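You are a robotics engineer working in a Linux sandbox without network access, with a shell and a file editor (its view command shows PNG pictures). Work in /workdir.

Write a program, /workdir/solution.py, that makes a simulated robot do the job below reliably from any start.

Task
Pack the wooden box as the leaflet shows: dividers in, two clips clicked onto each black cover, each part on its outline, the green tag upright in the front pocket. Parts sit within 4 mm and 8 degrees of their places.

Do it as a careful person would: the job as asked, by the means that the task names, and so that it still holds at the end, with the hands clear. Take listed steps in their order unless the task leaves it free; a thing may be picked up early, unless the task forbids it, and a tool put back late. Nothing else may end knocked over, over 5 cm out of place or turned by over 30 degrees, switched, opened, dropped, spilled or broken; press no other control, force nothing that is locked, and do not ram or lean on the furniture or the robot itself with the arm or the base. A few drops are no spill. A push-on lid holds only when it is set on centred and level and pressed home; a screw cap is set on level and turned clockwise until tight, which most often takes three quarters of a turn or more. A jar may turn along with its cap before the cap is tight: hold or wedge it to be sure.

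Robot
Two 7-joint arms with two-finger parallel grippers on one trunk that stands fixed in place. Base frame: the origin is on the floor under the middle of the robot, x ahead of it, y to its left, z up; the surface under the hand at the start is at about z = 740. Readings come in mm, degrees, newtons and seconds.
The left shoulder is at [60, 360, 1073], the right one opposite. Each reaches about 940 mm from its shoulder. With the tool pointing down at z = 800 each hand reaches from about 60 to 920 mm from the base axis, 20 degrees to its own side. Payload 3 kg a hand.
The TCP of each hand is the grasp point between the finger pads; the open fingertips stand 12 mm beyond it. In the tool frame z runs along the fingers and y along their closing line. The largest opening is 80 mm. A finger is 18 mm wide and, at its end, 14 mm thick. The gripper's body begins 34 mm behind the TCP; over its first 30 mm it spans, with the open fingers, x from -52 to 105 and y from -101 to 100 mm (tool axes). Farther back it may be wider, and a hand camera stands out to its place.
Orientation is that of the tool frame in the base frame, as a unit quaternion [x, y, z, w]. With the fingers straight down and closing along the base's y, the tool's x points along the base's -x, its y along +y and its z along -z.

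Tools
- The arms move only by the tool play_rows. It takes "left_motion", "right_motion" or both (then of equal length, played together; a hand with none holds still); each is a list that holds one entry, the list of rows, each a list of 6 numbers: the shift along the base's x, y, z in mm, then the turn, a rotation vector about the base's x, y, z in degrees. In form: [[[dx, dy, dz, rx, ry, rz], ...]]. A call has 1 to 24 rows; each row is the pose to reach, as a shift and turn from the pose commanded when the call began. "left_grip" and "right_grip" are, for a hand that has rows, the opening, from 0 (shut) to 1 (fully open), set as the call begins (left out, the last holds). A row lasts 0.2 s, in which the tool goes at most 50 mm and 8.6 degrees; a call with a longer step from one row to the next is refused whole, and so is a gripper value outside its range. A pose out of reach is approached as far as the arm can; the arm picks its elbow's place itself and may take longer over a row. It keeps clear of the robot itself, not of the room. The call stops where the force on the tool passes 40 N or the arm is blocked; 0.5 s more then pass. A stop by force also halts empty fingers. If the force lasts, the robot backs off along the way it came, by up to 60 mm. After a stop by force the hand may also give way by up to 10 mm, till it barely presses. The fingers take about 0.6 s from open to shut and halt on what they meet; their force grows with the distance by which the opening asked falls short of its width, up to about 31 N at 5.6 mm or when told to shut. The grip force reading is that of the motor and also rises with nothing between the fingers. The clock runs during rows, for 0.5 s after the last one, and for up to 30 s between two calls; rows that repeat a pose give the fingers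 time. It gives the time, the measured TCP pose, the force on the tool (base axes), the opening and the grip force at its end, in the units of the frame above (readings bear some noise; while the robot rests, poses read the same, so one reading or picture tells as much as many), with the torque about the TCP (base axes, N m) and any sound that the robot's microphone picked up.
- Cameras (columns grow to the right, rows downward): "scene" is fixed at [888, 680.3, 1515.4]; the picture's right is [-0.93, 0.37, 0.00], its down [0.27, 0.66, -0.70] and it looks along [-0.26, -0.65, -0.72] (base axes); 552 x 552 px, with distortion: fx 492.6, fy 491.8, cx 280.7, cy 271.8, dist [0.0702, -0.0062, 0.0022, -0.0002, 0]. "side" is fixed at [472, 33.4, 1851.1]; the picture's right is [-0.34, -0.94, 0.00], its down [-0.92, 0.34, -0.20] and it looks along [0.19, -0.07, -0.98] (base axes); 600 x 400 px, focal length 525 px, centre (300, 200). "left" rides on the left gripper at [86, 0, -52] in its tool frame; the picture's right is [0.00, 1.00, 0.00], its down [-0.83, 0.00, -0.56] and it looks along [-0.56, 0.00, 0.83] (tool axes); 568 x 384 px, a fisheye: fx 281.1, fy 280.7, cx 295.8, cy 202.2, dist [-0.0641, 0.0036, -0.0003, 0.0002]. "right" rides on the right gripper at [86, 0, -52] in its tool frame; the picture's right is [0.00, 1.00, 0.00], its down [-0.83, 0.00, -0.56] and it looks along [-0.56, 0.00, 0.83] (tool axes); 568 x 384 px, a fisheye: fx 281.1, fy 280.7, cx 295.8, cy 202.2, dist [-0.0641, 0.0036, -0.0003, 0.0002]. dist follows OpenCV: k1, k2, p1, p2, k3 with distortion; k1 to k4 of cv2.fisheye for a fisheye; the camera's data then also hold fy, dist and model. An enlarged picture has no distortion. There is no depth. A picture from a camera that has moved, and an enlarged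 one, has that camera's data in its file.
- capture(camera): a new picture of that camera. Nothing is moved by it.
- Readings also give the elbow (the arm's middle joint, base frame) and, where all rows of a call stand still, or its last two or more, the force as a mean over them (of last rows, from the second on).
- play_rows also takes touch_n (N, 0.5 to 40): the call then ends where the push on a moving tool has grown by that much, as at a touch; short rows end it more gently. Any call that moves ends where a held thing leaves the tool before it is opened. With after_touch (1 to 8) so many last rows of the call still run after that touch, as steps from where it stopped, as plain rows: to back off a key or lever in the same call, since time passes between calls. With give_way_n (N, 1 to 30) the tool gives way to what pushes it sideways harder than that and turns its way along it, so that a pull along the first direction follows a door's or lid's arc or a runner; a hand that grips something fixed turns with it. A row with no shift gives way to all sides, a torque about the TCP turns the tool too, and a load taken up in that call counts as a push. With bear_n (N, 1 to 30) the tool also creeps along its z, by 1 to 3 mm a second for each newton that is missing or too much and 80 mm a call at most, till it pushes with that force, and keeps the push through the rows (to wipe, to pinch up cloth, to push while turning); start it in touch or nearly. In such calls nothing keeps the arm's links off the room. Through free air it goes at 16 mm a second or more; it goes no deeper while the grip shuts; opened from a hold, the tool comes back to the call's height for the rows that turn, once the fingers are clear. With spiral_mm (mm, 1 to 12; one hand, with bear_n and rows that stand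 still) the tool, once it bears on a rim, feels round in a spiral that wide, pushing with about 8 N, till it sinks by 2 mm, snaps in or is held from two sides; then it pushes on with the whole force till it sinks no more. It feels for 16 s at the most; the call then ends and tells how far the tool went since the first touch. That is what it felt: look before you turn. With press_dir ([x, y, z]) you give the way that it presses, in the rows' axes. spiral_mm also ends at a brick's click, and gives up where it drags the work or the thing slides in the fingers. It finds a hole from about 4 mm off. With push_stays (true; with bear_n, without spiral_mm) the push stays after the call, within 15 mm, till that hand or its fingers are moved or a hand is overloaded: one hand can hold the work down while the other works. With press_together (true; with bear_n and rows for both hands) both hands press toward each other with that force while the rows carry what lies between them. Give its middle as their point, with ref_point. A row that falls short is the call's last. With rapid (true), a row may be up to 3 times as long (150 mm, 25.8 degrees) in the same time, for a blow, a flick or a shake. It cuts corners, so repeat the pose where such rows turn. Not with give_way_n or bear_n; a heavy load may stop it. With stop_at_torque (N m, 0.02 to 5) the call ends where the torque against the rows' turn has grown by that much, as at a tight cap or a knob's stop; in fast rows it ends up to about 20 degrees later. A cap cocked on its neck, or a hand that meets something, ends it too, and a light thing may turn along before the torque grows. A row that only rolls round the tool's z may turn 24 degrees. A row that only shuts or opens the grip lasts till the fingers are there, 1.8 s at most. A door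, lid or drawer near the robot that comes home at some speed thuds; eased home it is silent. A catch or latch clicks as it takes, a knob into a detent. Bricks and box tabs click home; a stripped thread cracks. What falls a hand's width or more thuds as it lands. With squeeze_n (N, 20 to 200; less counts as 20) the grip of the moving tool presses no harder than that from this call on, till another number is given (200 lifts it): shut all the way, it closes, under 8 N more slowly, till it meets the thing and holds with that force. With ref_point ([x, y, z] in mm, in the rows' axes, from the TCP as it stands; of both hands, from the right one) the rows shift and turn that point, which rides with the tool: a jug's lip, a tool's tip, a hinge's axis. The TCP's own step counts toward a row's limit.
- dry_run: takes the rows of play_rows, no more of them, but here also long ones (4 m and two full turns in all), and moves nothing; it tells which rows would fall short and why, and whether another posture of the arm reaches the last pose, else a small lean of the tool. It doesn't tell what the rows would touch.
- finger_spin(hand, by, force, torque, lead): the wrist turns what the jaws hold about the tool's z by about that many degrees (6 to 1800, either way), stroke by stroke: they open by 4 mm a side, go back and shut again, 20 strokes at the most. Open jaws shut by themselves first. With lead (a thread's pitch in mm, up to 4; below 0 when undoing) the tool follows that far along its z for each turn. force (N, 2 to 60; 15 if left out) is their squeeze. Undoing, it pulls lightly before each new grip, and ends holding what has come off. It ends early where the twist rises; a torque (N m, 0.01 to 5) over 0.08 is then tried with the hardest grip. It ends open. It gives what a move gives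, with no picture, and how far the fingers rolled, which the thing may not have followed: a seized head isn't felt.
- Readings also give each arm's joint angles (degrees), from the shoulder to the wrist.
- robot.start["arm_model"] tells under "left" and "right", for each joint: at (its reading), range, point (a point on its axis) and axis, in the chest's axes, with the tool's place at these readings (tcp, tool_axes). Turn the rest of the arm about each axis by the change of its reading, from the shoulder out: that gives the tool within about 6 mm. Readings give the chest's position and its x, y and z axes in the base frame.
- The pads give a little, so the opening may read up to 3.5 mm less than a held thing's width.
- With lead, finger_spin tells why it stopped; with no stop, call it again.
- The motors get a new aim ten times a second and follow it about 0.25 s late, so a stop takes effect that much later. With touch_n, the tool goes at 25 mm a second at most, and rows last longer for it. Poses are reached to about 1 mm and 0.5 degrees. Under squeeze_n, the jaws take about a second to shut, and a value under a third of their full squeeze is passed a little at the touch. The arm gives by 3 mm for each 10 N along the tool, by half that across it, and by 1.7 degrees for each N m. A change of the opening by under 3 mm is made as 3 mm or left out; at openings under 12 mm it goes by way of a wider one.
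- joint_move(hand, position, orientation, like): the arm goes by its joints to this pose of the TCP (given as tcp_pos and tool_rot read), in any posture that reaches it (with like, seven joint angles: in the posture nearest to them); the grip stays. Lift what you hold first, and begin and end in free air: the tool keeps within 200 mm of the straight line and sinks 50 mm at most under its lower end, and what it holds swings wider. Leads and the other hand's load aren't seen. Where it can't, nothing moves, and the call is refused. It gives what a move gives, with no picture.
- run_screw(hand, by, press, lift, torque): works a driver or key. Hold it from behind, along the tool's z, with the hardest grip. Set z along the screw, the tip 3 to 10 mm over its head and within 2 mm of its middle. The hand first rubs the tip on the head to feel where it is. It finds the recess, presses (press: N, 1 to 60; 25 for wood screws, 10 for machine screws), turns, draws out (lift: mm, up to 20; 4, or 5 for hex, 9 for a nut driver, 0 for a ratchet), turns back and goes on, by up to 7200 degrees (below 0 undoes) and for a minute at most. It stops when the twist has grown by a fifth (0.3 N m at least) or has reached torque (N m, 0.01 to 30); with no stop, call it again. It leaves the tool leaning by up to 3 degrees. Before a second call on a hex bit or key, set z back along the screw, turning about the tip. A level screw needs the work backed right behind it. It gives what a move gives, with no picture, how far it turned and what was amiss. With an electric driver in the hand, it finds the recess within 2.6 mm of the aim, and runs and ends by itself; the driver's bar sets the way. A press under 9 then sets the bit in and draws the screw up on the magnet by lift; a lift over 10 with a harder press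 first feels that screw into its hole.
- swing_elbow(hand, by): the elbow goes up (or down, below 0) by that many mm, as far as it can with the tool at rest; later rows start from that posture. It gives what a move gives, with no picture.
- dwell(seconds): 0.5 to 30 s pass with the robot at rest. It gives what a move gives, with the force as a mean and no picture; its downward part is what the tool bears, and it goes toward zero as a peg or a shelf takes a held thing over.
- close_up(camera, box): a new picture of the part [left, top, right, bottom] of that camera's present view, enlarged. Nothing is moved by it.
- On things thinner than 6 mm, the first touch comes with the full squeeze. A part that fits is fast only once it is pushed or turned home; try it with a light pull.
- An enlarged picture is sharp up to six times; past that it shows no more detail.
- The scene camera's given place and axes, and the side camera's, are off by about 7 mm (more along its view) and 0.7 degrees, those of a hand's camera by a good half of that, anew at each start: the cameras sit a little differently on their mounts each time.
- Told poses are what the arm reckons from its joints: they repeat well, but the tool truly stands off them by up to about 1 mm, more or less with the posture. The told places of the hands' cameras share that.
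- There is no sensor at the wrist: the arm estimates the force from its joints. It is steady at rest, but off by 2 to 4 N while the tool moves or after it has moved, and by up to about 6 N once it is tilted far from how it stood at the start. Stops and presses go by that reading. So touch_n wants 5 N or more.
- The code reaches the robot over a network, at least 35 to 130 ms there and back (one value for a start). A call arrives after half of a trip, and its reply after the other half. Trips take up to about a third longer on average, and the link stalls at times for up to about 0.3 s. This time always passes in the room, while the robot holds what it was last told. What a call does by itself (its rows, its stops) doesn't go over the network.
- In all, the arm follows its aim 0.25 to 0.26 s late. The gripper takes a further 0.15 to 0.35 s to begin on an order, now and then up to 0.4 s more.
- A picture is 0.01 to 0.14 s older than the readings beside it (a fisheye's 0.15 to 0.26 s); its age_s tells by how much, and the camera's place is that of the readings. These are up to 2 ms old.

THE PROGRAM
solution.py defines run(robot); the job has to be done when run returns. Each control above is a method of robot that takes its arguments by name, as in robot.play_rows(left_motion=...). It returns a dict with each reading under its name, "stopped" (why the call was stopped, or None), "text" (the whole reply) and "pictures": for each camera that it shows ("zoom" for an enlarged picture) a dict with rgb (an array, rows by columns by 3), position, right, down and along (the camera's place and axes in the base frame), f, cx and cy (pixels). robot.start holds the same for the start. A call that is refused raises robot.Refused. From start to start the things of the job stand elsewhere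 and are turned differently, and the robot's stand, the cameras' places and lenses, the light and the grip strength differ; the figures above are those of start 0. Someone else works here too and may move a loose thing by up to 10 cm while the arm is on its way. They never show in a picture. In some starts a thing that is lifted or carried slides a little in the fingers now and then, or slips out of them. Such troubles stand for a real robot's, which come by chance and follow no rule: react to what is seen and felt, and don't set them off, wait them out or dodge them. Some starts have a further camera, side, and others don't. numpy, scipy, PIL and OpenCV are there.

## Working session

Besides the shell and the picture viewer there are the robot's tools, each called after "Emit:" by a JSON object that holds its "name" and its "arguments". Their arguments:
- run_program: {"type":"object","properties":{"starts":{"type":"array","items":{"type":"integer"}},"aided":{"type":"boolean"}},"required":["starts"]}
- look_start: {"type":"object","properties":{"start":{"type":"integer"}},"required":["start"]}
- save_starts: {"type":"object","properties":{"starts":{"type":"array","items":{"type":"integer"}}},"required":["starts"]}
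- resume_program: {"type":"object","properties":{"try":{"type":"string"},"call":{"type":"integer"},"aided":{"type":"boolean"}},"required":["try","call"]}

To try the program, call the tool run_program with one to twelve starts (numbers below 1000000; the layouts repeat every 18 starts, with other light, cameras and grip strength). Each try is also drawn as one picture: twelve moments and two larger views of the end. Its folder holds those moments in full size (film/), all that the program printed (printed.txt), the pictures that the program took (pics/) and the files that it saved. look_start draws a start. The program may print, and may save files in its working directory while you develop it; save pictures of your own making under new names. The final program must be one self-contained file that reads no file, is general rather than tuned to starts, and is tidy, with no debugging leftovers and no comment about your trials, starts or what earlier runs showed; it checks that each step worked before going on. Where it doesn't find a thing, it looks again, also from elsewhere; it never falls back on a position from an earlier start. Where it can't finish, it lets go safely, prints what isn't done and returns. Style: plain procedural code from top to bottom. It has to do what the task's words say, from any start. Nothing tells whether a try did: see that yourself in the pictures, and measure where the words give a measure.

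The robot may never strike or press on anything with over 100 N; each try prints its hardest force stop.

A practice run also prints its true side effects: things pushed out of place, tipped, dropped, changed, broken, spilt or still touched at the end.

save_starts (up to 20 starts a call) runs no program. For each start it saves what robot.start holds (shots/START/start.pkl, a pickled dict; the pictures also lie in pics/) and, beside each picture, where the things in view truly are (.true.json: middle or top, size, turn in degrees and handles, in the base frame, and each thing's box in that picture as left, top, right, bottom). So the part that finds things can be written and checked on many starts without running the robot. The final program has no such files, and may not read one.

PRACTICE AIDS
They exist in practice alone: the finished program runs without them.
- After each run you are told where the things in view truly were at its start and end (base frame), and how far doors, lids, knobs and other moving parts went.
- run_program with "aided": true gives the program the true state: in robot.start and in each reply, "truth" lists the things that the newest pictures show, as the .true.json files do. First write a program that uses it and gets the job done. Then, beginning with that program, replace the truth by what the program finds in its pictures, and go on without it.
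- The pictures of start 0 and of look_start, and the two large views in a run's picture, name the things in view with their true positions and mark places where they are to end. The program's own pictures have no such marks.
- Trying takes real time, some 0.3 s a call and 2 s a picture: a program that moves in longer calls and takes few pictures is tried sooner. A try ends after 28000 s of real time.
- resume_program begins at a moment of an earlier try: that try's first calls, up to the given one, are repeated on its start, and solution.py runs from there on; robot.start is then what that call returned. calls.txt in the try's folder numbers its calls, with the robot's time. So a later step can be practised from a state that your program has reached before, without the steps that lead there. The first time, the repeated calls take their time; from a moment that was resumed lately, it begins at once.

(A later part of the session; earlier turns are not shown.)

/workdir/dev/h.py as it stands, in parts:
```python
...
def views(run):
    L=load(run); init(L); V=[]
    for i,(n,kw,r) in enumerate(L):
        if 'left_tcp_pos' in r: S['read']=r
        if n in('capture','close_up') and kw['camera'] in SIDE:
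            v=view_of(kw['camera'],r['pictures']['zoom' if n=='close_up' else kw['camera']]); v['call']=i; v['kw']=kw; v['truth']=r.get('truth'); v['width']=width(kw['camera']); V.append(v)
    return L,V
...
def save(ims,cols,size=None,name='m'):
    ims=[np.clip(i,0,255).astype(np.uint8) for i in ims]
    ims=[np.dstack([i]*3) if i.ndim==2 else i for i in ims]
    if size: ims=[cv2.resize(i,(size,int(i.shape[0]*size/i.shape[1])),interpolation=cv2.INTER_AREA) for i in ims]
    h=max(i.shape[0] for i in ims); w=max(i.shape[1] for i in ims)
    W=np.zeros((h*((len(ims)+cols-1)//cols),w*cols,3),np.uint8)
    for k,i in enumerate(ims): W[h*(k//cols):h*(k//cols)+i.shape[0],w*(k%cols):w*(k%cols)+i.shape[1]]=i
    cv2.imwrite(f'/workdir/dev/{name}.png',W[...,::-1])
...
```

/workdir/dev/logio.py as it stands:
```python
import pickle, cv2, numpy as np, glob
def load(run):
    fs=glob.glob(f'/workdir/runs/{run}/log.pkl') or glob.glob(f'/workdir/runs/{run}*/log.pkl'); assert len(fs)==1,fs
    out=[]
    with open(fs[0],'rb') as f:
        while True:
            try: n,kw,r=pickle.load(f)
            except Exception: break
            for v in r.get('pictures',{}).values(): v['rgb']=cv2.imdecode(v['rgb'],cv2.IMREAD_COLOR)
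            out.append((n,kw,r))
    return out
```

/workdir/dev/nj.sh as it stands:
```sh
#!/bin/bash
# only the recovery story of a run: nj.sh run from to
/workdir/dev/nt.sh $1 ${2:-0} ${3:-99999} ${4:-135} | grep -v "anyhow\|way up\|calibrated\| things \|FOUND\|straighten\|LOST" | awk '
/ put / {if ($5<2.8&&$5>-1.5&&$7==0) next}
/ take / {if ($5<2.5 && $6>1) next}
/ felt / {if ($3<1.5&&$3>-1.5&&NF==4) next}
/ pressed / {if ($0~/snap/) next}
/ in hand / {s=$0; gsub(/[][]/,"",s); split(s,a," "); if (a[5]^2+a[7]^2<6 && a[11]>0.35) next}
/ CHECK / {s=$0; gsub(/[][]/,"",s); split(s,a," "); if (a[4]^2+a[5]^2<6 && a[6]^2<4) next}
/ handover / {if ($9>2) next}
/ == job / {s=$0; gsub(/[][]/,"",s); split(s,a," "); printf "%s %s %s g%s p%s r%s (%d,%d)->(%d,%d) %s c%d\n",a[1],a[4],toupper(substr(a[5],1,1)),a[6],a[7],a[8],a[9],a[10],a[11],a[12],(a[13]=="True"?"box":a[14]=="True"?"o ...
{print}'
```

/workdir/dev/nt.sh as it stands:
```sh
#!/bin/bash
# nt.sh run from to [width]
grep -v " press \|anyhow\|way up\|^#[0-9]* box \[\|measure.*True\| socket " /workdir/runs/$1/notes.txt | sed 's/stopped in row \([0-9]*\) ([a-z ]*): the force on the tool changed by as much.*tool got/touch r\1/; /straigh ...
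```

Emit:
{"name": "run_program", "arguments": {"starts": [0,1,2,3,4,5], "aided": true}}

```text
start 0: the program ran to its end; ended at 1502 s after 733 calls; force stops 0; side effects: none; picture: runs/028_start0/film.png
truly, at the start (base frame, mm): wooden set box middle [710.0, -9.0, 769.0], turned -93.0 degrees; long divider middle [695.0, 230.0, 769.0], turned 0.0 degrees; short divider middle [695.0, 320.0, 769.0], turned 0.0 degrees; short divider middle [695.0, 275.0, 769.0], turned 0.0 degrees; black trim cover middle [482.0, -122.0, 747.0], turned -90.0 degrees; grey pull cup middle [470.0, -296.0, 755.0], turned -59.0 degrees; silver switch bezel middle [611.0, -426.0, 748.0], turned -13.0 degrees; black trim cover middle [715.0, -237.0, 747.0], turned -71.0 degrees; grey pull cup middle [871.0, -305.0, 755.0], turned 40.0 degrees; silver switch bezel middle [737.0, -361.0, 748.0], turned 96.0 degrees; green lot tag middle [785.0, 405.0, 778.0], turned -90.0 degrees; white cover clip middle [473.0, 286.0, 752.0], turned -77.0 degrees; white cover clip middle [645.0, 444.0, 752.0], turned -63.0 degrees; white cover clip middle [665.0, 386.0, 752.0], turned -92.0 degrees; white cover clip middle [727.0, 401.0, 752.0], turned 171.0 degrees
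truly, at the end (base frame, mm): wooden set box middle [710.0, -7.0, 769.0], turned -93.0 degrees; long divider middle [715.0, -7.0, 773.0], turned -93.0 degrees; short divider middle [718.0, 41.0, 773.0], turned -3.0 degrees; short divider middle [714.0, -56.0, 773.0], turned -3.0 degrees; black trim cover middle [664.0, 91.0, 757.0], turned -92.0 degrees; grey pull cup middle [660.0, -5.0, 765.0], turned -93.0 degrees; silver switch bezel middle [767.0, -105.0, 758.0], turned 88.0 degrees; black trim cover middle [775.0, 84.0, 757.0], turned 88.0 degrees; grey pull cup middle [773.0, -11.0, 765.0], turned 88.0 degrees; silver switch bezel middle [657.0, -98.0, 758.0], turned 90.0 degrees; green lot tag middle [785.0, 405.0, 778.0], turned -90.0 degrees; white cover clip middle [473.0, 286.0, 752.0], turned -77.0 degrees; white cover clip middle [645.0, 444.0, 752.0], turned -63.0 degrees; white cover clip middle [665.0, 386.0, 752.0], turned -92.0 degrees; white cover clip middle [727.0, 401.0, 752.0], turned 171.0 degrees; blue stock tote middle [670.0, 600.0, 777.0], turned -90.0 degrees
The box is packed.

start 1: the program ran to its end; ended at 2364 s after 900 calls; force stops 0; side effects: none; picture: runs/028_start1/film.png
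truly, at the start (base frame, mm): wooden set box middle [612.0, 18.0, 769.0], turned -28.0 degrees; long divider middle [695.0, 230.0, 769.0], turned 0.0 degrees; short divider middle [695.0, 320.0, 769.0], turned 0.0 degrees; short divider middle [695.0, 275.0, 769.0], turned 0.0 degrees; black trim cover middle [586.0, -234.0, 747.0], turned -96.0 degrees; grey pull cup middle [615.0, -317.0, 755.0], turned -91.0 degrees; silver switch bezel middle [647.0, -421.0, 748.0], turned -175.0 degrees; black trim cover middle [754.0, -252.0, 747.0], turned -95.0 degrees; grey pull cup middle [488.0, -337.0, 755.0], turned 47.0 degrees; silver switch bezel middle [805.0, -327.0, 748.0], turned -92.0 degrees; green lot tag middle [785.0, 405.0, 778.0], turned -90.0 degrees; white cover clip middle [461.0, 294.0, 752.0], turned -88.0 degrees; white cover clip middle [536.0, 381.0, 752.0], turned -85.0 degrees; white cover clip middle [666.0, 391.0, 752.0], turned -49.0 degrees; white cover clip middle [706.0, 435.0, 752.0], turned -90.0 degrees; blue stock tote middle [670.0, 600.0, 777.0], turned -90.0 degrees
truly, at the end (base frame, mm): wooden set box middle [612.0, 19.0, 769.0], turned -28.0 degrees; long divider middle [614.0, 23.0, 773.0], turned -28.0 degrees; short divider middle [573.0, 46.0, 773.0], turned -118.0 degrees; short divider middle [657.0, 0.0, 773.0], turned -118.0 degrees; black trim cover middle [556.0, 115.0, 757.0], turned -28.0 degrees; grey pull cup middle [641.0, 71.0, 765.0], turned -28.0 degrees; silver switch bezel middle [657.0, -252.0, 762.0], turned -103.0 degrees; black trim cover middle [505.0, 18.0, 757.0], turned -28.0 degrees; grey pull cup middle [589.0, -26.0, 765.0], turned -28.0 degrees; silver switch bezel middle [672.0, -71.0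, 758.0], turned -28.0 degrees; green lot tag middle [785.0, 405.0, 778.0], turned -90.0 degrees; white cover clip middle [461.0, 294.0, 752.0], turned -88.0 degrees; white cover clip middle [536.0, 381.0, 752.0], turned -85.0 degrees; white cover clip middle [666.0, 391.0, 752.0], turned -49.0 degrees; white cover clip middle [706.0, 435.0, 752.0], turned -90.0 degrees; blue stock tote middle [670.0, 600.0, 777.0], turned -90.0 degrees
call cap

start 2: the program ran to its end; ended at 1903 s after 900 calls; force stops 0; side effects: wb bezel1 is still touched; picture: runs/028_start2/film.png
truly, at the start (base frame, mm): wooden set box middle [657.0, 57.0, 769.0], turned 176.0 degrees; long divider middle [695.0, 230.0, 769.0], turned 0.0 degrees; short divider middle [695.0, 320.0, 769.0], turned 0.0 degrees; short divider middle [695.0, 275.0, 769.0], turned 0.0 degrees; black trim cover middle [572.0, -237.0, 747.0], turned -72.0 degrees; grey pull cup middle [606.0, -356.0, 755.0], turned -109.0 degrees; silver switch bezel middle [404.0, -42.0, 748.0], turned 8.0 degrees; black trim cover middle [713.0, -159.0, 747.0], turned -59.0 degrees; grey pull cup middle [648.0, -456.0, 755.0], turned 102.0 degrees; silver switch bezel middle [890.0, -405.0, 748.0], turned -147.0 degrees; green lot tag middle [785.0, 405.0, 778.0], turned -90.0 degrees; white cover clip middle [467.0, 342.0, 752.0], turned 176.0 degrees; white cover clip middle [561.0, 395.0, 752.0], turned -10.0 degrees; white cover clip middle [603.0, 416.0, 752.0], turned -77.0 degrees; white cover clip middle [671.0, 422.0, 752.0], turned -173.0 degrees; blue stock tote middle [670.0, 600.0, 777.0], turned -90.0 degrees
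truly, at the end (base frame, mm): wooden set box middle [656.0, 57.0, 769.0], turned 176.0 degrees; long divider middle [656.0, 52.0, 773.0], turned -4.0 degrees; short divider middle [704.0, 48.0, 773.0], turned -94.0 degrees; short divider middle [607.0, 55.0, 773.0], turned -94.0 degrees; black trim cover middle [756.0, 99.0, 757.0], turned -5.0 degrees; grey pull cup middle [660.0, 108.0, 765.0], turned -5.0 degrees; silver switch bezel middle [548.0, 113.0, 758.0], turned 176.0 degrees; black trim cover middle [749.0, -11.0, 757.0], turned -4.0 degrees; grey pull cup middle [650.0, -3.0, 765.0], turned 175.0 degrees; silver switch bezel middle [562.0, 113.0, 812.0], turned -5.0 degrees; green lot tag middle [785.0, 405.0, 778.0], turned -90.0 degrees; white cover clip middle [467.0, 342.0, 752.0], turned 176.0 degrees; white cover clip middle [561.0, 395.0, 752.0], turned -10.0 degrees; white cover clip middle [603.0, 416.0, 752.0], turned -77.0 degrees; white cover clip middle [671.0, 422.0, 752.0], turned -173.0 degrees; blue stock tote middle [670.0, -600.0, 777.0], turned -90.0 degrees
call cap

start 3: the program ran to its end; ended at 2276 s after 900 calls; force stops 0; side effects: none; picture: runs/028_start3/film.png
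truly, at the start (base frame, mm): wooden set box middle [734.0, -43.0, 769.0], turned 87.0 degrees; long divider middle [745.0, 180.0, 769.0], turned 0.0 degrees; short divider middle [745.0, 270.0, 769.0], turned 0.0 degrees; short divider middle [745.0, 225.0, 769.0], turned 0.0 degrees; black trim cover middle [581.0, -285.0, 747.0], turned -60.0 degrees; grey pull cup middle [932.0, -339.0, 755.0], turned 0.0 degrees; silver switch bezel middle [556.0, -480.0, 748.0], turned 48.0 degrees; black trim cover middle [712.0, -265.0, 747.0], turned -89.0 degrees; grey pull cup middle [722.0, -359.0, 755.0], turned -103.0 degrees; silver switch bezel middle [791.0, -447.0, 748.0], turned -90.0 degrees; green lot tag middle [835.0, 355.0, 778.0], turned -90.0 degrees; white cover clip middle [700.0, 398.0, 752.0], turned -107.0 degrees; white cover clip middle [549.0, 363.0, 752.0], turned -78.0 degrees; white cover clip middle [659.0, 363.0, 752.0], turned -94.0 degrees; white cover clip middle [745.0, 333.0, 752.0], turned -108.0 degrees
truly, at the end (base frame, mm): wooden set box middle [734.0, -43.0, 769.0], turned 87.0 degrees; long divider middle [730.0, -43.0, 773.0], turned -93.0 degrees; short divider middle [727.0, -91.0, 773.0], turned -3.0 degrees; short divider middle [733.0, 5.0, 773.0], turned -3.0 degrees; black trim cover middle [777.0, -141.0, 757.0], turned 87.0 degrees; grey pull cup middle [675.0, -40.0, 765.0], turned -93.0 degrees; silver switch bezel middle [774.0, -29.0, 797.0], turned 96.0 degrees; black trim cover middle [672.0, -137.0, 757.0], turned -94.0 degrees; grey pull cup middle [784.0, -46.0, 765.0], turned -94.0 degrees; silver switch bezel middle [790.0, 50.0, 758.0], turned -93.0 degrees; green lot tag middle [835.0, 355.0, 778.0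], turned -90.0 degrees; white cover clip middle [700.0, 398.0, 752.0], turned -107.0 degrees; white cover clip middle [549.0, 363.0, 752.0], turned -78.0 degrees; white cover clip middle [659.0, 363.0, 752.0], turned -94.0 degrees; white cover clip middle [745.0, 333.0, 752.0], turned -108.0 degrees; blue stock tote middle [720.0, 550.0, 777.0], turned -90.0 degrees
Stopped: no way was found to bring a bezel
Not packed: bezel

start 4: the program ran to its end; ended at 1081 s after 490 calls; force stops 0; side effects: none; picture: runs/028_start4/film.png
truly, at the start (base frame, mm): wooden set box middle [636.0, 103.0, 769.0], turned -13.0 degrees; long divider middle [695.0, 330.0, 769.0], turned 0.0 degrees; short divider middle [695.0, 420.0, 769.0], turned 0.0 degrees; short divider middle [695.0, 375.0, 769.0], turned 0.0 degrees; black trim cover middle [567.0, -125.0, 747.0], turned -83.0 degrees; grey pull cup middle [473.0, -277.0, 755.0], turned 63.0 degrees; silver switch bezel middle [640.0, -251.0, 748.0], turned 25.0 degrees; black trim cover middle [737.0, -115.0, 747.0], turned -80.0 degrees; grey pull cup middle [415.0, -124.0, 755.0], turned -38.0 degrees; silver switch bezel middle [865.0, -220.0, 748.0], turned 157.0 degrees; green lot tag middle [785.0, 505.0, 778.0], turned -90.0 degrees; white cover clip middle [532.0, 383.0, 752.0], turned 15.0 degrees; white cover clip middle [548.0, 432.0, 752.0], turned -79.0 degrees; white cover clip middle [625.0, 552.0, 752.0], turned 164.0 degrees; white cover clip middle [718.0, 508.0, 752.0], turned -25.0 degrees; blue stock tote middle [670.0, 700.0, 777.0], turned -90.0 degrees
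truly, at the end (base frame, mm): wooden set box middle [636.0, 103.0, 769.0], turned -13.0 degrees; long divider middle [637.0, 108.0, 773.0], turned -13.0 degrees; short divider middle [684.0, 96.0, 773.0], turned -103.0 degrees; short divider middle [591.0, 118.0, 773.0], turned -103.0 degrees; black trim cover middle [531.0, 76.0, 757.0], turned -13.0 degrees; grey pull cup middle [625.0, 53.0, 765.0], turned 167.0 degrees; silver switch bezel middle [718.0, 34.0, 758.0], turned -13.0 degrees; black trim cover middle [557.0, 183.0, 757.0], turned -13.0 degrees; grey pull cup middle [650.0, 161.0, 765.0], turned -13.0 degrees; silver switch bezel middle [745.0, 138.0, 758.0], turned -12.0 degrees; green lot tag middle [785.0, 505.0, 778.0], turned -90.0 degrees; white cover clip middle [532.0, 383.0, 752.0], turned 15.0 degrees; white cover clip middle [548.0, 432.0, 752.0], turned -79.0 degrees; white cover clip middle [625.0, 552.0, 752.0], turned 164.0 degrees; white cover clip middle [718.0, 508.0, 752.0], turned -25.0 degrees; blue stock tote middle [670.0, -500.0, 777.0], turned -90.0 degrees
The box is packed.

start 5: the program ran to its end; ended at 1309 s after 571 calls; force stops 0; side effects: none; picture: runs/028_start5/film.png
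truly, at the start (base frame, mm): wooden set box middle [669.0, 89.0, 769.0], turned -96.0 degrees; long divider middle [695.0, 330.0, 769.0], turned 0.0 degrees; short divider middle [695.0, 420.0, 769.0], turned 0.0 degrees; short divider middle [695.0, 375.0, 769.0], turned 0.0 degrees; black trim cover middle [556.0, -161.0, 747.0], turned -114.0 degrees; grey pull cup middle [504.0, -273.0, 755.0], turned 22.0 degrees; silver switch bezel middle [435.0, -133.0, 748.0], turned -62.0 degrees; black trim cover middle [797.0, -133.0, 747.0], turned 97.0 degrees; grey pull cup middle [795.0, -220.0, 755.0], turned -95.0 degrees; silver switch bezel middle [688.0, -358.0, 748.0], turned 124.0 degrees; green lot tag middle [785.0, 505.0, 778.0], turned -90.0 degrees; white cover clip middle [533.0, 503.0, 752.0], turned -90.0 degrees; white cover clip middle [515.0, 429.0, 752.0], turned -124.0 degrees; white cover clip middle [601.0, 503.0, 752.0], turned -82.0 degrees; white cover clip middle [620.0, 550.0, 752.0], turned 127.0 degrees; blue stock tote middle [670.0, 700.0, 777.0], turned -90.0 degrees
truly, at the end (base frame, mm): wooden set box middle [670.0, 88.0, 769.0], turned -96.0 degrees; long divider middle [674.0, 88.0, 773.0], turned -96.0 degrees; short divider middle [669.0, 39.0, 773.0], turned -6.0 degrees; short divider middle [680.0, 135.0, 773.0], turned -6.0 degrees; black trim cover middle [630.0, 189.0, 757.0], turned -97.0 degrees; grey pull cup middle [620.0, 94.0, 765.0], turned 84.0 degrees; silver switch bezel middle [609.0, 0.0, 758.0], turned 84.0 degrees; black trim cover middle [739.0, 177.0, 757.0], turned -96.0 degrees; grey pull cup middle [729.0, 81.0, 765.0], turned 84.0 degrees; silver switch bezel middle [719.0, -13.0, 758.0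], turned -96.0 degrees; green lot tag middle [785.0, 505.0, 778.0], turned -90.0 degrees; white cover clip middle [533.0, 503.0, 752.0], turned -90.0 degrees; white cover clip middle [515.0, 429.0, 752.0], turned -124.0 degrees; white cover clip middle [601.0, 503.0, 752.0], turned -82.0 degrees; white cover clip middle [620.0, 550.0, 752.0], turned 127.0 degrees; blue stock tote middle [670.0, -500.0, 777.0], turned -90.0 degrees
The box is packed.
```

```bash
cd /workdir; for s in 0 1; do echo "=== $s"; dev/nj.sh 028_start$s 150 | cut -c1-150 | grep -v "^#[0-9]* box\|measure.*True"; done
```

```text
=== 0
#167 put short left 24.10 1.90 0
#178 short L g0 p0 r0 (695,230)->(712,-58) box c5
#206 cover R g0 p0 r0 (482,-121)->(664,88) box c9
#218 INJECT cover 8 14
#236   truth True cover [544.0 -9.0 747.0] err [-0.8 -0.5 0.5] tilt 0 0.00 box [7.2 -170.6 -2.5]
#236 cover L g0 p0 r0 (543,-9)->(664,87) box c12
#265 cover R g0 p0 r9 (713,-238)->(480,-130) aside c68
#287 cover L g0 p0 r0 (480,-130)->(774,83) box c13
#299 INJECT cover 15 19
#318   truth True cover [726.0 49.0 803.0] err [-0.1 0.0 -1.4] tilt 0 5.55 box [-59.1 9.0 51.6]
#318 cover L g0 p0 r0 (726,49)->(773,84) box c23
#327 in hand cover [-0.1 -0.8 -0.0 -0.2 -0.0 -0.1] 0.28 0.66 2.53
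#342 cup R g0 p0 r0 (470,-296)->(659,-7) box c20
#354 in hand cup [0.0 -1.0 -0.1 0.4 0.0 1.0] 0.23 0.61 2.55
#369 cup R g0 p-16 r0 (870,-307)->(768,-13) box c43
#379 INJECT cup 10 15
#398   truth True cup [774.0 -90.0 787.0] err [-0.0 0.0 -0.0] tilt 34 33.51 box [76.4 62.9 37.0]
#398 cup R g0 p-24 r13 (782,-91)->(770,-13) box c112
#417 put cup right 5.25 3.60 0
#428 put cup right 7.21 1.00 0
#439 put cup right 7.37 -0.30 0
#451 cup R g0 p0 r0 (680,-248)->(769,-11) box c26
#476 CHECK cup [-2.6 0.8 0.0] -0.07
#476 bezel R g0 p0 r0 (735,-362)->(654,-101) box c8
#485 stop right stopped in row 9 (right hand): the held thing left the tool; the commanded pose is now the measured one [684.4 -195.6 8
#522   truth True bezel [702.0 -244.0 748.0] err [0.2 -0.2 0.5] tilt 0 0.00 box [235.6 -1.9 -1.5]
#522 bezel R g0 p0 r0 (702,-244)->(656,-102) box c9
#547 bezel R g1 p-16 r0 (609,-428)->(640,-288) aside c89
#566 bezel R g0 p0 r0 (640,-288)->(765,-107) box c10
#575 INJECT bezel 12 19
#613   truth True bezel [688.0 -210.0 748.0] err [-0.2 -0.5 0.5] tilt 0 0.00 box [202.9 -18.0 -1.5]
#613 bezel R g0 p0 r9 (687,-210)->(766,-107) box c28
#654 CHECK bezel [-2.9 1.2 -0.0] 2.64
#662 CHECK cup [-2.5 -0.0 -0.0] -0.10
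#662 CHECK bezel [-2.1 1.3 -0.0] 2.53
#678 CHECK bezel [-3.1 0.9 -0.0] 2.74
#686 CHECK cup [-3.2 -0.1 -0.0] -0.01
#686 CHECK cup [-3.2 -0.1 -0.0] -0.01
#686 cup R g1 p8 r0 (770,-8)->(770,-11) box c62
#707 CHECK cup [0.8 2.6 0.0] 0.21
#723 CHECK bezel [-2.5 1.3 -0.0] 2.73
#731 CHECK cup [-0.0 2.6 0.0] 0.20
=== 1
#154   truth True cover [718.0 -212.0 747.0] err [0.4 0.7 0.5] tilt 0 0.00 box [202.4 -156.5 -2.5]
#154 cover R g0 p0 r0 (586,-233)->(503,19) box c10
#164 INJECT cover 9 16
#182   truth True cover [544.0 -127.0 747.0] err [0.3 -0.1 0.5] tilt 0 0.00 box [8.6 -164.7 -2.5]
#182 cover R g0 p0 r9 (718,-211)->(504,19) box c27
#209   truth True cover [718.0 -210.0 747.0] err [0.5 -0.3 0.5] tilt 0 0.00 box [202.7 -155.7 -2.5]
#209 cover R g0 p0 r9 (718,-210)->(503,20) box c27
#235 cover R g0 p0 r9 (544,-127)->(556,116) box c32
#260 cup R g0 p0 r0 (488,-338)->(588,-26) box c20
#269 INJECT cup 13 17
#287   truth True cup [559.0 -158.0 755.0] err [0.0 0.2 0.0] tilt 0 0.00 box [36.6 -185.0 5.0]
#287 cup R g0 p0 r0 (614,-317)->(588,-26) box c21
#297 INJECT cup 10 15
#315   truth True cup [601.0 -237.0 759.0] err [0.3 0.3 1.9] tilt 84 84.00 box [111.4 -234.3 10.9]
#315 cup R g0 p0 r0 (559,-157)->(588,-26) box c23
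#341 cup R g5 p0 r0 (588,-230)->(587,-224) aside c123
#378   truth True cup [601.0 -217.0 759.0] err [0.5 0.5 0.4] tilt 84 84.89 box [102.3 -216.3 9.4]
#378 cup R g4 p0 r0 (588,-224)->(600,-217) over c72
#407   truth True cup [603.0 -220.0 755.0] err [-0.2 0.6 0.0] tilt 0 0.00 box [104.4 -218.2 5.0]
#407 cup R g0 p0 r0 (602,-219)->(640,70) box c23
#432 bezel R g0 p0 r0 (804,-328)->(672,-70) box c9
#441 INJECT bezel 11 16
#460   truth True bezel [701.0 -126.0 806.0] err [-0.0 0.1 -0.9] tilt 0 0.00 box [146.6 -89.3 55.1]
#460 bezel R g0 p0 r0 (701,-125)->(672,-71) box c14
#466 measure bezel [-0.4 1.7 -0.1] 0.59 1.00 False
#473 in hand bezel [-0.0 -0.9 -0.1 1.5 0.0 0.0] 0.24 0.53 2.79
#488 bezel R g0 p0 r-13 (647,-422)->(725,25) box c30
#498 INJECT bezel 17 28
#536   truth False bezel [672.0 -71.0 758.0] err [30.2 -32.4 65.0] tilt 0 3.90 box [137.1 -68.9 73.0]
#565 things
#597   truth True bezel [680.0 -195.0 762.0] err [0.3 -2.6 0.2] tilt 90 97.07 box [161.8 -163.2 12.2]
#597 == drag bezel right [68.1 -0.0 0.0] [678.4 -202.3 798.7] [-7.5 -18.6 0.0]
#607 felt -2.44 46.74 -0.10
#649   truth False bezel [673.0 -214.0 762.0] err [3.9 6.3 0.3] tilt 90 97.07 box [164.1 -173.1 12.3]
#678 things
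#710   truth True bezel [673.0 -214.0 762.0] err [1.4 4.4 1.0] tilt 90 77.97 box [162.6 -176.6 13.0]
#710 == drag bezel right [67.8 -0.0 0.0] [672.5 -214.3 797.9] [-7.6 -18.5 0.0]
#721 felt -1.62 45.92 -0.10
#763   truth False bezel [665.0 -233.0 762.0] err [5.6 13.3 1.0] tilt 90 77.97 box [164.4 -186.6 13.0]
#792 things
#826   truth True bezel [665.0 -233.0 762.0] err [0.1 -0.1 -0.4] tilt 90 90.00 box [165.2 -201.4 11.6]
#826 == drag bezel right [67.8 -0.0 0.0] [663.2 -237.7 795.2] [-7.6 -18.5 0.0]
#837 felt 1.10 43.20 -0.20
#879   truth False bezel [657.0 -252.0 762.0] err [3.9 8.7 -0.4] tilt 90 90.00 box [167.0 -212.0 11.6]
```

```bash
cd /workdir && for s in 2 3; do echo "=== $s"; dev/nj.sh 028_start$s 150 | cut -c1-150 | grep -v "^#[0-9]* box\|measure.*True"; done
```

```text
=== 2
#153   truth True cover [606.0 -175.0 747.0] err [-0.3 -0.2 0.5] tilt 0 0.00 box [33.4 230.5 -2.5]
#153 cover L g0 p0 r0 (605,-175)->(755,100) box c13
#181 cover R g0 p0 r5 (713,-160)->(747,-10) box c25
#193 INJECT cover 6 14
#211   truth True cover [716.0 -124.0 747.0] err [-0.6 -0.3 0.5] tilt 0 0.00 box [-72.7 170.4 -2.5]
#211 cover R g0 p0 r9 (715,-124)->(747,-11) box c32
#238   truth True cover [714.0 -123.0 747.0] err [0.2 -0.5 0.5] tilt 0 0.00 box [-71.4 170.0 -2.5]
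#238 cover R g0 p0 r9 (714,-123)->(747,-10) box c32
#264 cup R g0 p0 r0 (605,-357)->(660,108) box c21
#289 cup R g0 p0 r-13 (647,-456)->(652,-1) box c51
#306 put cup right 6.32 7.20 0
#316 put cup right 6.87 10.30 0
#326 put cup right 5.79 7.30 0
#338 cup R g0 p0 r0 (640,-308)->(651,-3) box c20
#363 bezel R g0 p0 r0 (404,-42)->(564,114) box c8
#372 INJECT bezel 22 30
#414   truth False bezel [546.0 106.0 781.0] err [-3.9 -14.3 39.9] tilt 30 0.34 box [116.2 -31.8 70.9]
#441 things
#474   truth True bezel [546.0 106.0 781.0] err [386.7 122.7 -19.4] tilt 30 90.00 box [-262.7 -198.0 11.6]
#474 bezel R g0 p8 r-9 (887,-405)->(564,113) box c44
#486 INJECT bezel 17 27
#528   truth True bezel [684.0 -126.0 748.0] err [0.3 0.8 0.5] tilt 0 0.00 box [-42.6 173.2 -1.5]
#528 bezel R g0 p0 r-9 (684,-125)->(564,113) box c28
#548 put bezel right 17.45 2.40 0
#558 put bezel right 17.28 1.30 0
#568 put bezel right 17.34 4.30 0
#580 bezel R g0 p0 r0 (680,-147)->(563,114) box c9
#600 put bezel right 16.95 3.90 0
#610 put bezel right 16.87 2.20 0
#620 put bezel right 17.16 4.60 0
#632 bezel R g0 p0 r0 (680,-148)->(563,114) box c9
#649 put bezel right 16.26 4.90 0
#659 put bezel right 16.49 2.00 0
#669 put bezel right 16.42 4.30 0
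#681 bezel L g0 p-8 r13 (680,-147)->(563,114) box c50
#701 put bezel left 17.97 1.80 0
#711 put bezel left 17.65 2.00 0
#721 put bezel left 17.54 0.70 0
#733 bezel R g0 p0 r0 (640,-147)->(563,114) box c8
#753 put bezel right 16.54 2.20 0
#763 put bezel right 16.55 3.80 0
#773 put bezel right 16.68 2.70 0
#785 bezel R g0 p0 r0 (640,-148)->(563,114) box c8
#802 put bezel right 17.22 2.90 0
#812 put bezel right 16.91 2.80 0
#822 put bezel right 17.10 0.50 0
#833 bezel L g0 p0 r0 (640,-147)->(563,114) box c22
#853 put bezel left 17.70 0.60 0
#863 put bezel left 17.80 0.20 0
#873 put bezel left 17.47 1.30 0
#885 bezel L g0 p0 r0 (640,-147)->(563,114) box c22
#895 in hand bezel [0.0 0.7 0.1 -1.0 -0.0 1.0] 0.35 0.60 2.80
=== 3
#156 INJECT cover 8 15
#174   truth True cover [620.0 -244.0 756.0] err [0.3 -0.3 0.5] tilt 9 9.52 box [-207.3 96.9 6.5]
#174 cover R g0 p0 r0 (621,-244)->(778,-142) box c18
#200 cover R g0 p0 r9 (711,-265)->(668,-135) box c26
#209 INJECT cover 4 10
#227   truth True cover [711.0 -270.0 747.0] err [0.1 0.0 0.5] tilt 0 0.00 box [-227.2 4.4 -2.5]
#227 cover R g0 p0 r9 (711,-270)->(668,-136) box c25
#253   truth True cover [711.0 -269.0 747.0] err [0.1 -0.4 0.5] tilt 0 0.00 box [-227.1 4.6 -2.5]
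#253 cover R g0 p0 r9 (711,-269)->(668,-135) box c75
#279 cup R g0 p0 r0 (721,-359)->(783,-46) box c26
#304 cup R g3 p31 r0 (930,-339)->(680,-283) aside c139
#314 in hand cup [2.0 -1.2 1.7 2.0 3.1 -1.1] 0.43 0.56 3.38
#323 cup R g0 p0 r0 (680,-283)->(672,-39) box c20
#332 INJECT cup 14 20
#350   truth True cup [666.0 -141.0 784.0] err [-0.6 1.2 -1.1] tilt 81 84.00 box [-100.0 58.3 32.9]
#350 cup L g5 p0 r0 (666,-124)->(520,-83) over c74
#384   truth True cup [667.0 -138.0 780.0] err [0.1 -0.7 0.1] tilt 0 0.00 box [-98.8 56.0 30.1]
#384 cup R g1 p0 r0 (667,-138)->(673,-40) box c50
#396 in hand cup [-1.6 -0.1 -2.0 0.1 -3.3 0.1] 0.61 0.77 4.94
#405 put cup right 3.12 5.60 0
#423 bezel R g0 p0 r0 (554,-481)->(560,-283) aside c58
#442 bezel L g0 p8 r5 (560,-283)->(789,49) box c38
#454 INJECT bezel 11 16
#499   truth False bezel [755.0 -39.0 799.0] err [26.1 76.9 21.7] tilt 14 0.36 box [84.2 -47.1 70.7]
#528 things
#559   truth False bezel [755.0 -39.0 799.0] err [-25.9 -4.1 -40.5] tilt 14 0.00 box [0.0 0.0 8.5]
#586 things
#618   truth True bezel [755.0 -39.0 799.0] err [204.2 6.7 -32.4] tilt 14 85.06 box [24.4 -229.0 16.6]
#618 bezel R g0 p0 r0 (789,-448)->(560,-243) aside c59
#641 bezel L g0 p0 r0 (560,-243)->(789,49) box c34
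#652 INJECT bezel 8 24
#692   truth True bezel [607.0 -183.0 806.0] err [0.0 -0.3 -0.9] tilt 0 0.00 box [-146.7 113.9 55.1]
#692 bezel L g0 p0 r0 (607,-183)->(789,49) box c26
#698 measure bezel [-1.3 0.0 0.2] 0.65 1.00 False
#748 things
#779   truth True bezel [790.0 50.0 758.0] err [165.5 -40.7 10.2] tilt 0 72.69 box [65.9 -222.7 18.2]
#807 things
#836   truth False bezel [774.0 -29.0 797.0] err [-44.7 -14.4 -38.5] tilt 10 0.00 box [0.0 0.0 8.5]
#865 things
#899   truth True bezel [790.0 50.0 758.0] err [165.0 -67.4 11.0] tilt 0 101.33 box [39.1 -224.1 19.0]
```

```bash
cd /workdir && cat dev/h.py dev/d.py dev/t10.py; dev/nt.sh 028_start2 372 474 | cut -c1-170; ls runs/028_start2 | head -5; ls runs/028_start2/pics | sed -n 1,3p
```

```text
import sys,glob,time
sys.path.insert(0,'/workdir/dev')
from logio import load
import numpy as np
np.set_printoptions(precision=2,suppress=True,linewidth=200)
for f in sorted(glob.glob('/workdir/src/*.py')): exec(compile(open(f).read(),f,'exec'))
def init(L):
    st=L[0][2]
    S.clear()
    S.update(tried=[],empty=[],read=st,aim={},heard='',box=None,things=[],rack=[],stand=[],load=None,lens={h:st['pictures'][h] for h in SIDE},shoulder={h:np.array(st['arm_model'][h]['point'][0])+st['chest position'] for h in SIDE})
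    S['told mount']={h:np.linalg.inv(tool_pose(h))@told_camera(st['pictures'][h]) for h in SIDE}
    S['mount']={h:m.copy() for h,m in S['told mount'].items()}
def views(run):
    L=load(run); init(L); V=[]
    for i,(n,kw,r) in enumerate(L):
        if 'left_tcp_pos' in r: S['read']=r
        if n in('capture','close_up') and kw['camera'] in SIDE:
            v=view_of(kw['camera'],r['pictures']['zoom' if n=='close_up' else kw['camera']]); v['call']=i; v['kw']=kw; v['truth']=r.get('truth'); v['width']=width(kw['camera']); V.append(v)
    return L,V
def truth(run):
    import json
    s=int(run.split('start')[1])%18; T={}
    for f in glob.glob(f'/workdir/shots/{s}/pics/*.true.json'):
        for t in json.load(open(f))['things']: T[(t['name'],tuple(t['centre']))]=t
    return list(T.values())
def save(ims,cols,size=None,name='m'):
    ims=[np.clip(i,0,255).astype(np.uint8) for i in ims]
    ims=[np.dstack([i]*3) if i.ndim==2 else i for i in ims]
    if size: ims=[cv2.resize(i,(size,int(i.shape[0]*size/i.shape[1])),interpolation=cv2.INTER_AREA) for i in ims]
    h=max(i.shape[0] for i in ims); w=max(i.shape[1] for i in ims)
    W=np.zeros((h*((len(ims)+cols-1)//cols),w*cols,3),np.uint8)
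    for k,i in enumerate(ims): W[h*(k//cols):h*(k//cols)+i.shape[0],w*(k%cols):w*(k%cols)+i.shape[1]]=i
    cv2.imwrite(f'/workdir/dev/{name}.png',W[...,::-1])
RUNS=['012_start%d'%s for s in(1,2,3,4,5,6,8,11,14,16)]

def draw(view,kind,pose,im=None,col=(255,0,0),k=1):
    if im is None: im=cv2.resize(view['rgb'],None,fx=k,fy=k,interpolation=cv2.INTER_CUBIC)
    e=edges_of(kind,pose,eye(view)); P=placed(pose,e[:,:3]); P=P[sees(view,P)]
    for u in project(view,P): cv2.circle(im,tuple(np.rint(((u+0.5)*k-0.5)*16).astype(int).tolist()),12,col,-1,cv2.LINE_AA,4)
    return im
def crop(view,im,p,span,k=1,size=300):
    u=project(view,p)*k; r=view['f']*span/2/np.linalg.norm(eye(view)-p)*k
    M=np.array([[2*r/size,0,u[0]-r],[0,2*r/size,u[1]-r]])
    return cv2.warpAffine(im,M,(size,size),flags=cv2.INTER_LINEAR|cv2.WARP_INVERSE_MAP)
NAMES={'wooden set box':'box','long divider':'long','short divider':'short','green lot tag':'tag','black trim cover':'cover','grey pull cup':'cup','silver switch bezel':'bezel','white cover clip':'clip'}
def tpose(t):
    k=NAMES.get(t['name'])
    if k=='box': return pose_at([*t['centre'][:2],750],t['yaw'])@pose_at([0,4.5,0])
    return pose_at([*t['centre'][:2],t['foot_top_z'][0]],t['yaw'])
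def six(P): return np.r_[P[:3,3],Rotation.from_matrix(P[:3,:3]).as_rotvec(degrees=True)]
def plot(curves,w=1400,h=380,step=1):
    im=np.full((h,w,3),255,np.uint8); X=np.concatenate([c[0] for c in curves]); Y=np.concatenate([c[1] for c in curves])
    fx=lambda x:(x-X.min())/(np.ptp(X))*(w-40)+20; fy=lambda y:h-25-(y-Y.min())/np.ptp(Y)*(h-35)
    for t in np.arange(np.ceil(X.min()),X.max(),step):
        cv2.line(im,(int(fx(t)),0),(int(fx(t)),h-20),(220,220,220)); cv2.putText(im,'%g'%t,(int(fx(t))-8,h-5),0,0.35,(0,0,0))
    cols=[(200,0,0),(0,150,0),(0,0,220),(200,120,0),(150,0,150),(0,150,150),(0,0,0)]
    for k,(x,y) in enumerate(curves): cv2.polylines(im,[np.c_[fx(x),fy(y)].astype(np.int32)],False,cols[k%7],1,cv2.LINE_AA)
    return im
import pickle
note=lambda *a,**k:None
def fits(run,kinds=None):
    L=load(run); init(L); out=[]; f=open(f'/workdir/runs/{run}/fits.pkl','rb')
    while True:
        try: d=pickle.load(f)
        except EOFError: break
        if kinds and d['kind'] not in kinds: continue
        n,kw,r=L[d['n']]
        if n not in('capture','close_up'): continue
        pic=r['pictures']['zoom' if n=='close_up' else kw['camera']]
        d['view']=dict(pic,hand=d['hand'],tool=d['tool'],blocks=d['blocks'],colour=pic['rgb'].astype(np.float32)); d['run']=run; out.append(d)
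    return out
def refit(d,pose=None,spread=None,search=True):
    S.update(d['S']); S['mount']=dict(S['mount'])
    return align(d['kind'],d['pose'] if pose is None else pose,[d['view']],d['spread'] if spread is None else spread,d['frame'],search=search)
def rect(d,pose,z,half=(30,56),pitch=0.2):
    S.update(d['S']); g=grid(-np.array(half),half,pitch); v=d['view']
    im=sample(v['colour'],project(v,placed(pose,np.dstack([g,np.full(g.shape[:2],z)]))))
    im=np.ascontiguousarray((255*(im/255)**0.7).astype(np.uint8))
    e=edges_of(d['kind'],pose,eye(v)); e=e[np.abs(e[:,2]-z)<1.1]
    for u in (e[:,:2]+half)/pitch: cv2.circle(im,tuple(np.rint(u*16).astype(int).tolist()),14,(255,0,0),-1,cv2.LINE_AA,4)
    return im
def fits_t(run,kinds=None):
    """fits with the true pose of the nearest thing of that kind"""
    F=fits(run,kinds); L=load(run)
    for d in F:
        T=[t for t in (L[d['n']][2].get('truth') or []) if NAMES.get(t['name'])==d['kind']]
        if T:
            t=min(T,key=lambda t:np.linalg.norm(np.array(t['centre'][:2])-d['out'][0][:2,3])); d['t']=t; d['true']=tpose(t)
    return [d for d in F if 'true' in d]
def err(d,pose):
    """error of the thing's middle in the tool's x,y and base z; yaw"""
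    k=d['kind']; mid=placed(pose,[0,0,SIZE[k][2]/2]) if k!='box' else pose[:3,3]; tm=np.array(d['t']['centre']) if k!='box' else d['true'][:3,3]
    e=mid-tm; return np.r_[e@d['tool'][:3,:2],e[2],wrap(yaw_of(pose)-d['t']['yaw'],180) if k!='clip' else 0]
from h import *
def drops(pat='018'):
    D=[]
    for f in sorted(glob.glob(f'/workdir/runs/{pat}*/drops.pkl'),key=lambda f:int(f.split('start')[1].split('/')[0])):
        for d in pickle.load(open(f,'rb')):
            d['run']=f.split('/')[-2]; D.append(d)
    return D
def setup(d):
    S.clear(); S.update(pickle.loads(pickle.dumps(d['S']))); S['room']=d['room'].astype(float); S['tried']=[]
    for v in d['far']+d['near']: v['colour']=v['rgb'].astype(np.float32)
    return S['things'][d['index']]
from d import *
import h,d as dm
from multiprocessing import Pool
D=drops()
def one(i):
    d=D[i]; thing=setup(d); k=d['kind']; c=np.array(d['t']['centre']); t0=time.time(); out='%d %s tilt %d z %d:'%(i,k,d['t']['tilt'],c[2]); log=[]
    h.note=lambda *a,**kw: log.append(' '.join(str(np.round(x,2)) if isinstance(x,(float,np.ndarray)) else str(x) for x in a[1:]))
    p=d['p'][:2]; p=c[:2]+np.clip(p-c[:2],-140,140)
    res={}
    for name,V,m,r in(('far',d['far'],p,170),('near',d['near'],c[:2]+4,20)):
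        if len(sys.argv)>2 and name not in sys.argv[2]: continue
        F=h.find_anyhow(thing,V,m-r,m+r); res[name]=F
        E=[np.linalg.norm(middle_of(k,P)-c) for q,P in F]
        rank=[j for j,e in enumerate(E) if e<20]
        out+=' %s rank %s'%(name,rank[:1])+(' q%.2f e%.1f tilt%d'%(F[rank[0]][0],E[rank[0]],tilt_of(F[rank[0]][1])) if rank else '')
        wrong=[q for (q,P),e in zip(F,E) if e>=20 or abs(tilt_of(P)-d['t']['tilt'])>25]
        out+=' wrong %.2f |'%max(wrong,default=0)
        bad=not F or E[0]>(20 if name=='far' else 3) or (name=='near' and (abs(tilt_of(F[0][1])-d['t']['tilt'])>8 or F[0][0]<0.55))
        if bad: out+='BAD'
    if 'v' in sys.argv[-1]: out+=' true '+str(c)+'\n  '+'\n  '.join(log)
    return out+' %.0fs'%(time.time()-t0),res
if __name__=='__main__':
    cv2.setNumThreads(1)
    I=eval(sys.argv[1]); R={}
    with Pool(2) as P:
        for i,(o,res) in zip(I,P.imap(one,I)):
            R[i]=res
            if 'BAD' in o or len(I)<25: print(o,flush=True)
    pickle.dump(R,open('/tmp/res.pkl','wb'))
#372 INJECT bezel 22 30
#373 LOST bezel [542.1 91.7 812.4]
#414   truth False bezel [546.0 106.0 781.0] err [-3.9 -14.3 39.9] tilt 30 0.34 box [116.2 -31.8 70.9]
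#441 things
#443 straighten left [29.6, -25.9, -50.3, 138.6, -23.7, 70.4, -6.0]
#444 straightened left [3.2, -6.9, 1.4, 129.6, 1.0, 67.5, 4.3] None
#454 FOUND bezel 0.44 [932.7 228.7 761.6] 90.00
#474   truth True bezel [546.0 106.0 781.0] err [386.7 122.7 -19.4] tilt 30 90.00 box [-262.7 -198.0 11.6]
#474 == job bezel right 0 8 -9 [887.1 -405.5] [564.1 113.6] True False 44.42
calls.txt
film
film.png
fits.pkl
lens.pkl
000_left.json
000_left.png
000_right.json
```

```bash
cd /workdir/dev && cat > t26.py <<'EOF'
from h import *
ims=[]
for run,a,b in(('028_start2',372,414),('028_start3',454,499),('028_start1',498,536)):
    L,V=views(run)
    W=[v for v in V if a<=v['call']<=b]
    print(run,[(v['call'],'box' in v['kw']) for v in W])
    ims+=[v['rgb'] for v in W[1:3]]+[v['rgb'] for v in W[3:7:2]]
save(ims,4,480)
EOF
python t26.py
```

```text
028_start2 [(378, False), (380, False), (382, False), (388, True), (390, True), (392, True), (394, True), (398, True), (400, True), (402, True), (404, True), (408, True), (410, True), (412, True), (414, True)]
028_start3 [(459, False), (461, False), (463, False), (468, True), (470, True), (472, True), (474, True), (481, True), (483, True), (485, True), (487, True), (493, True), (495, True), (497, True), (499, True)]
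028_start1 [(503, False), (505, False), (507, False), (510, True), (512, True), (514, True), (516, True), (520, True), (522, True), (524, True), (526, True), (530, True), (532, True), (534, True), (536, True)]
```

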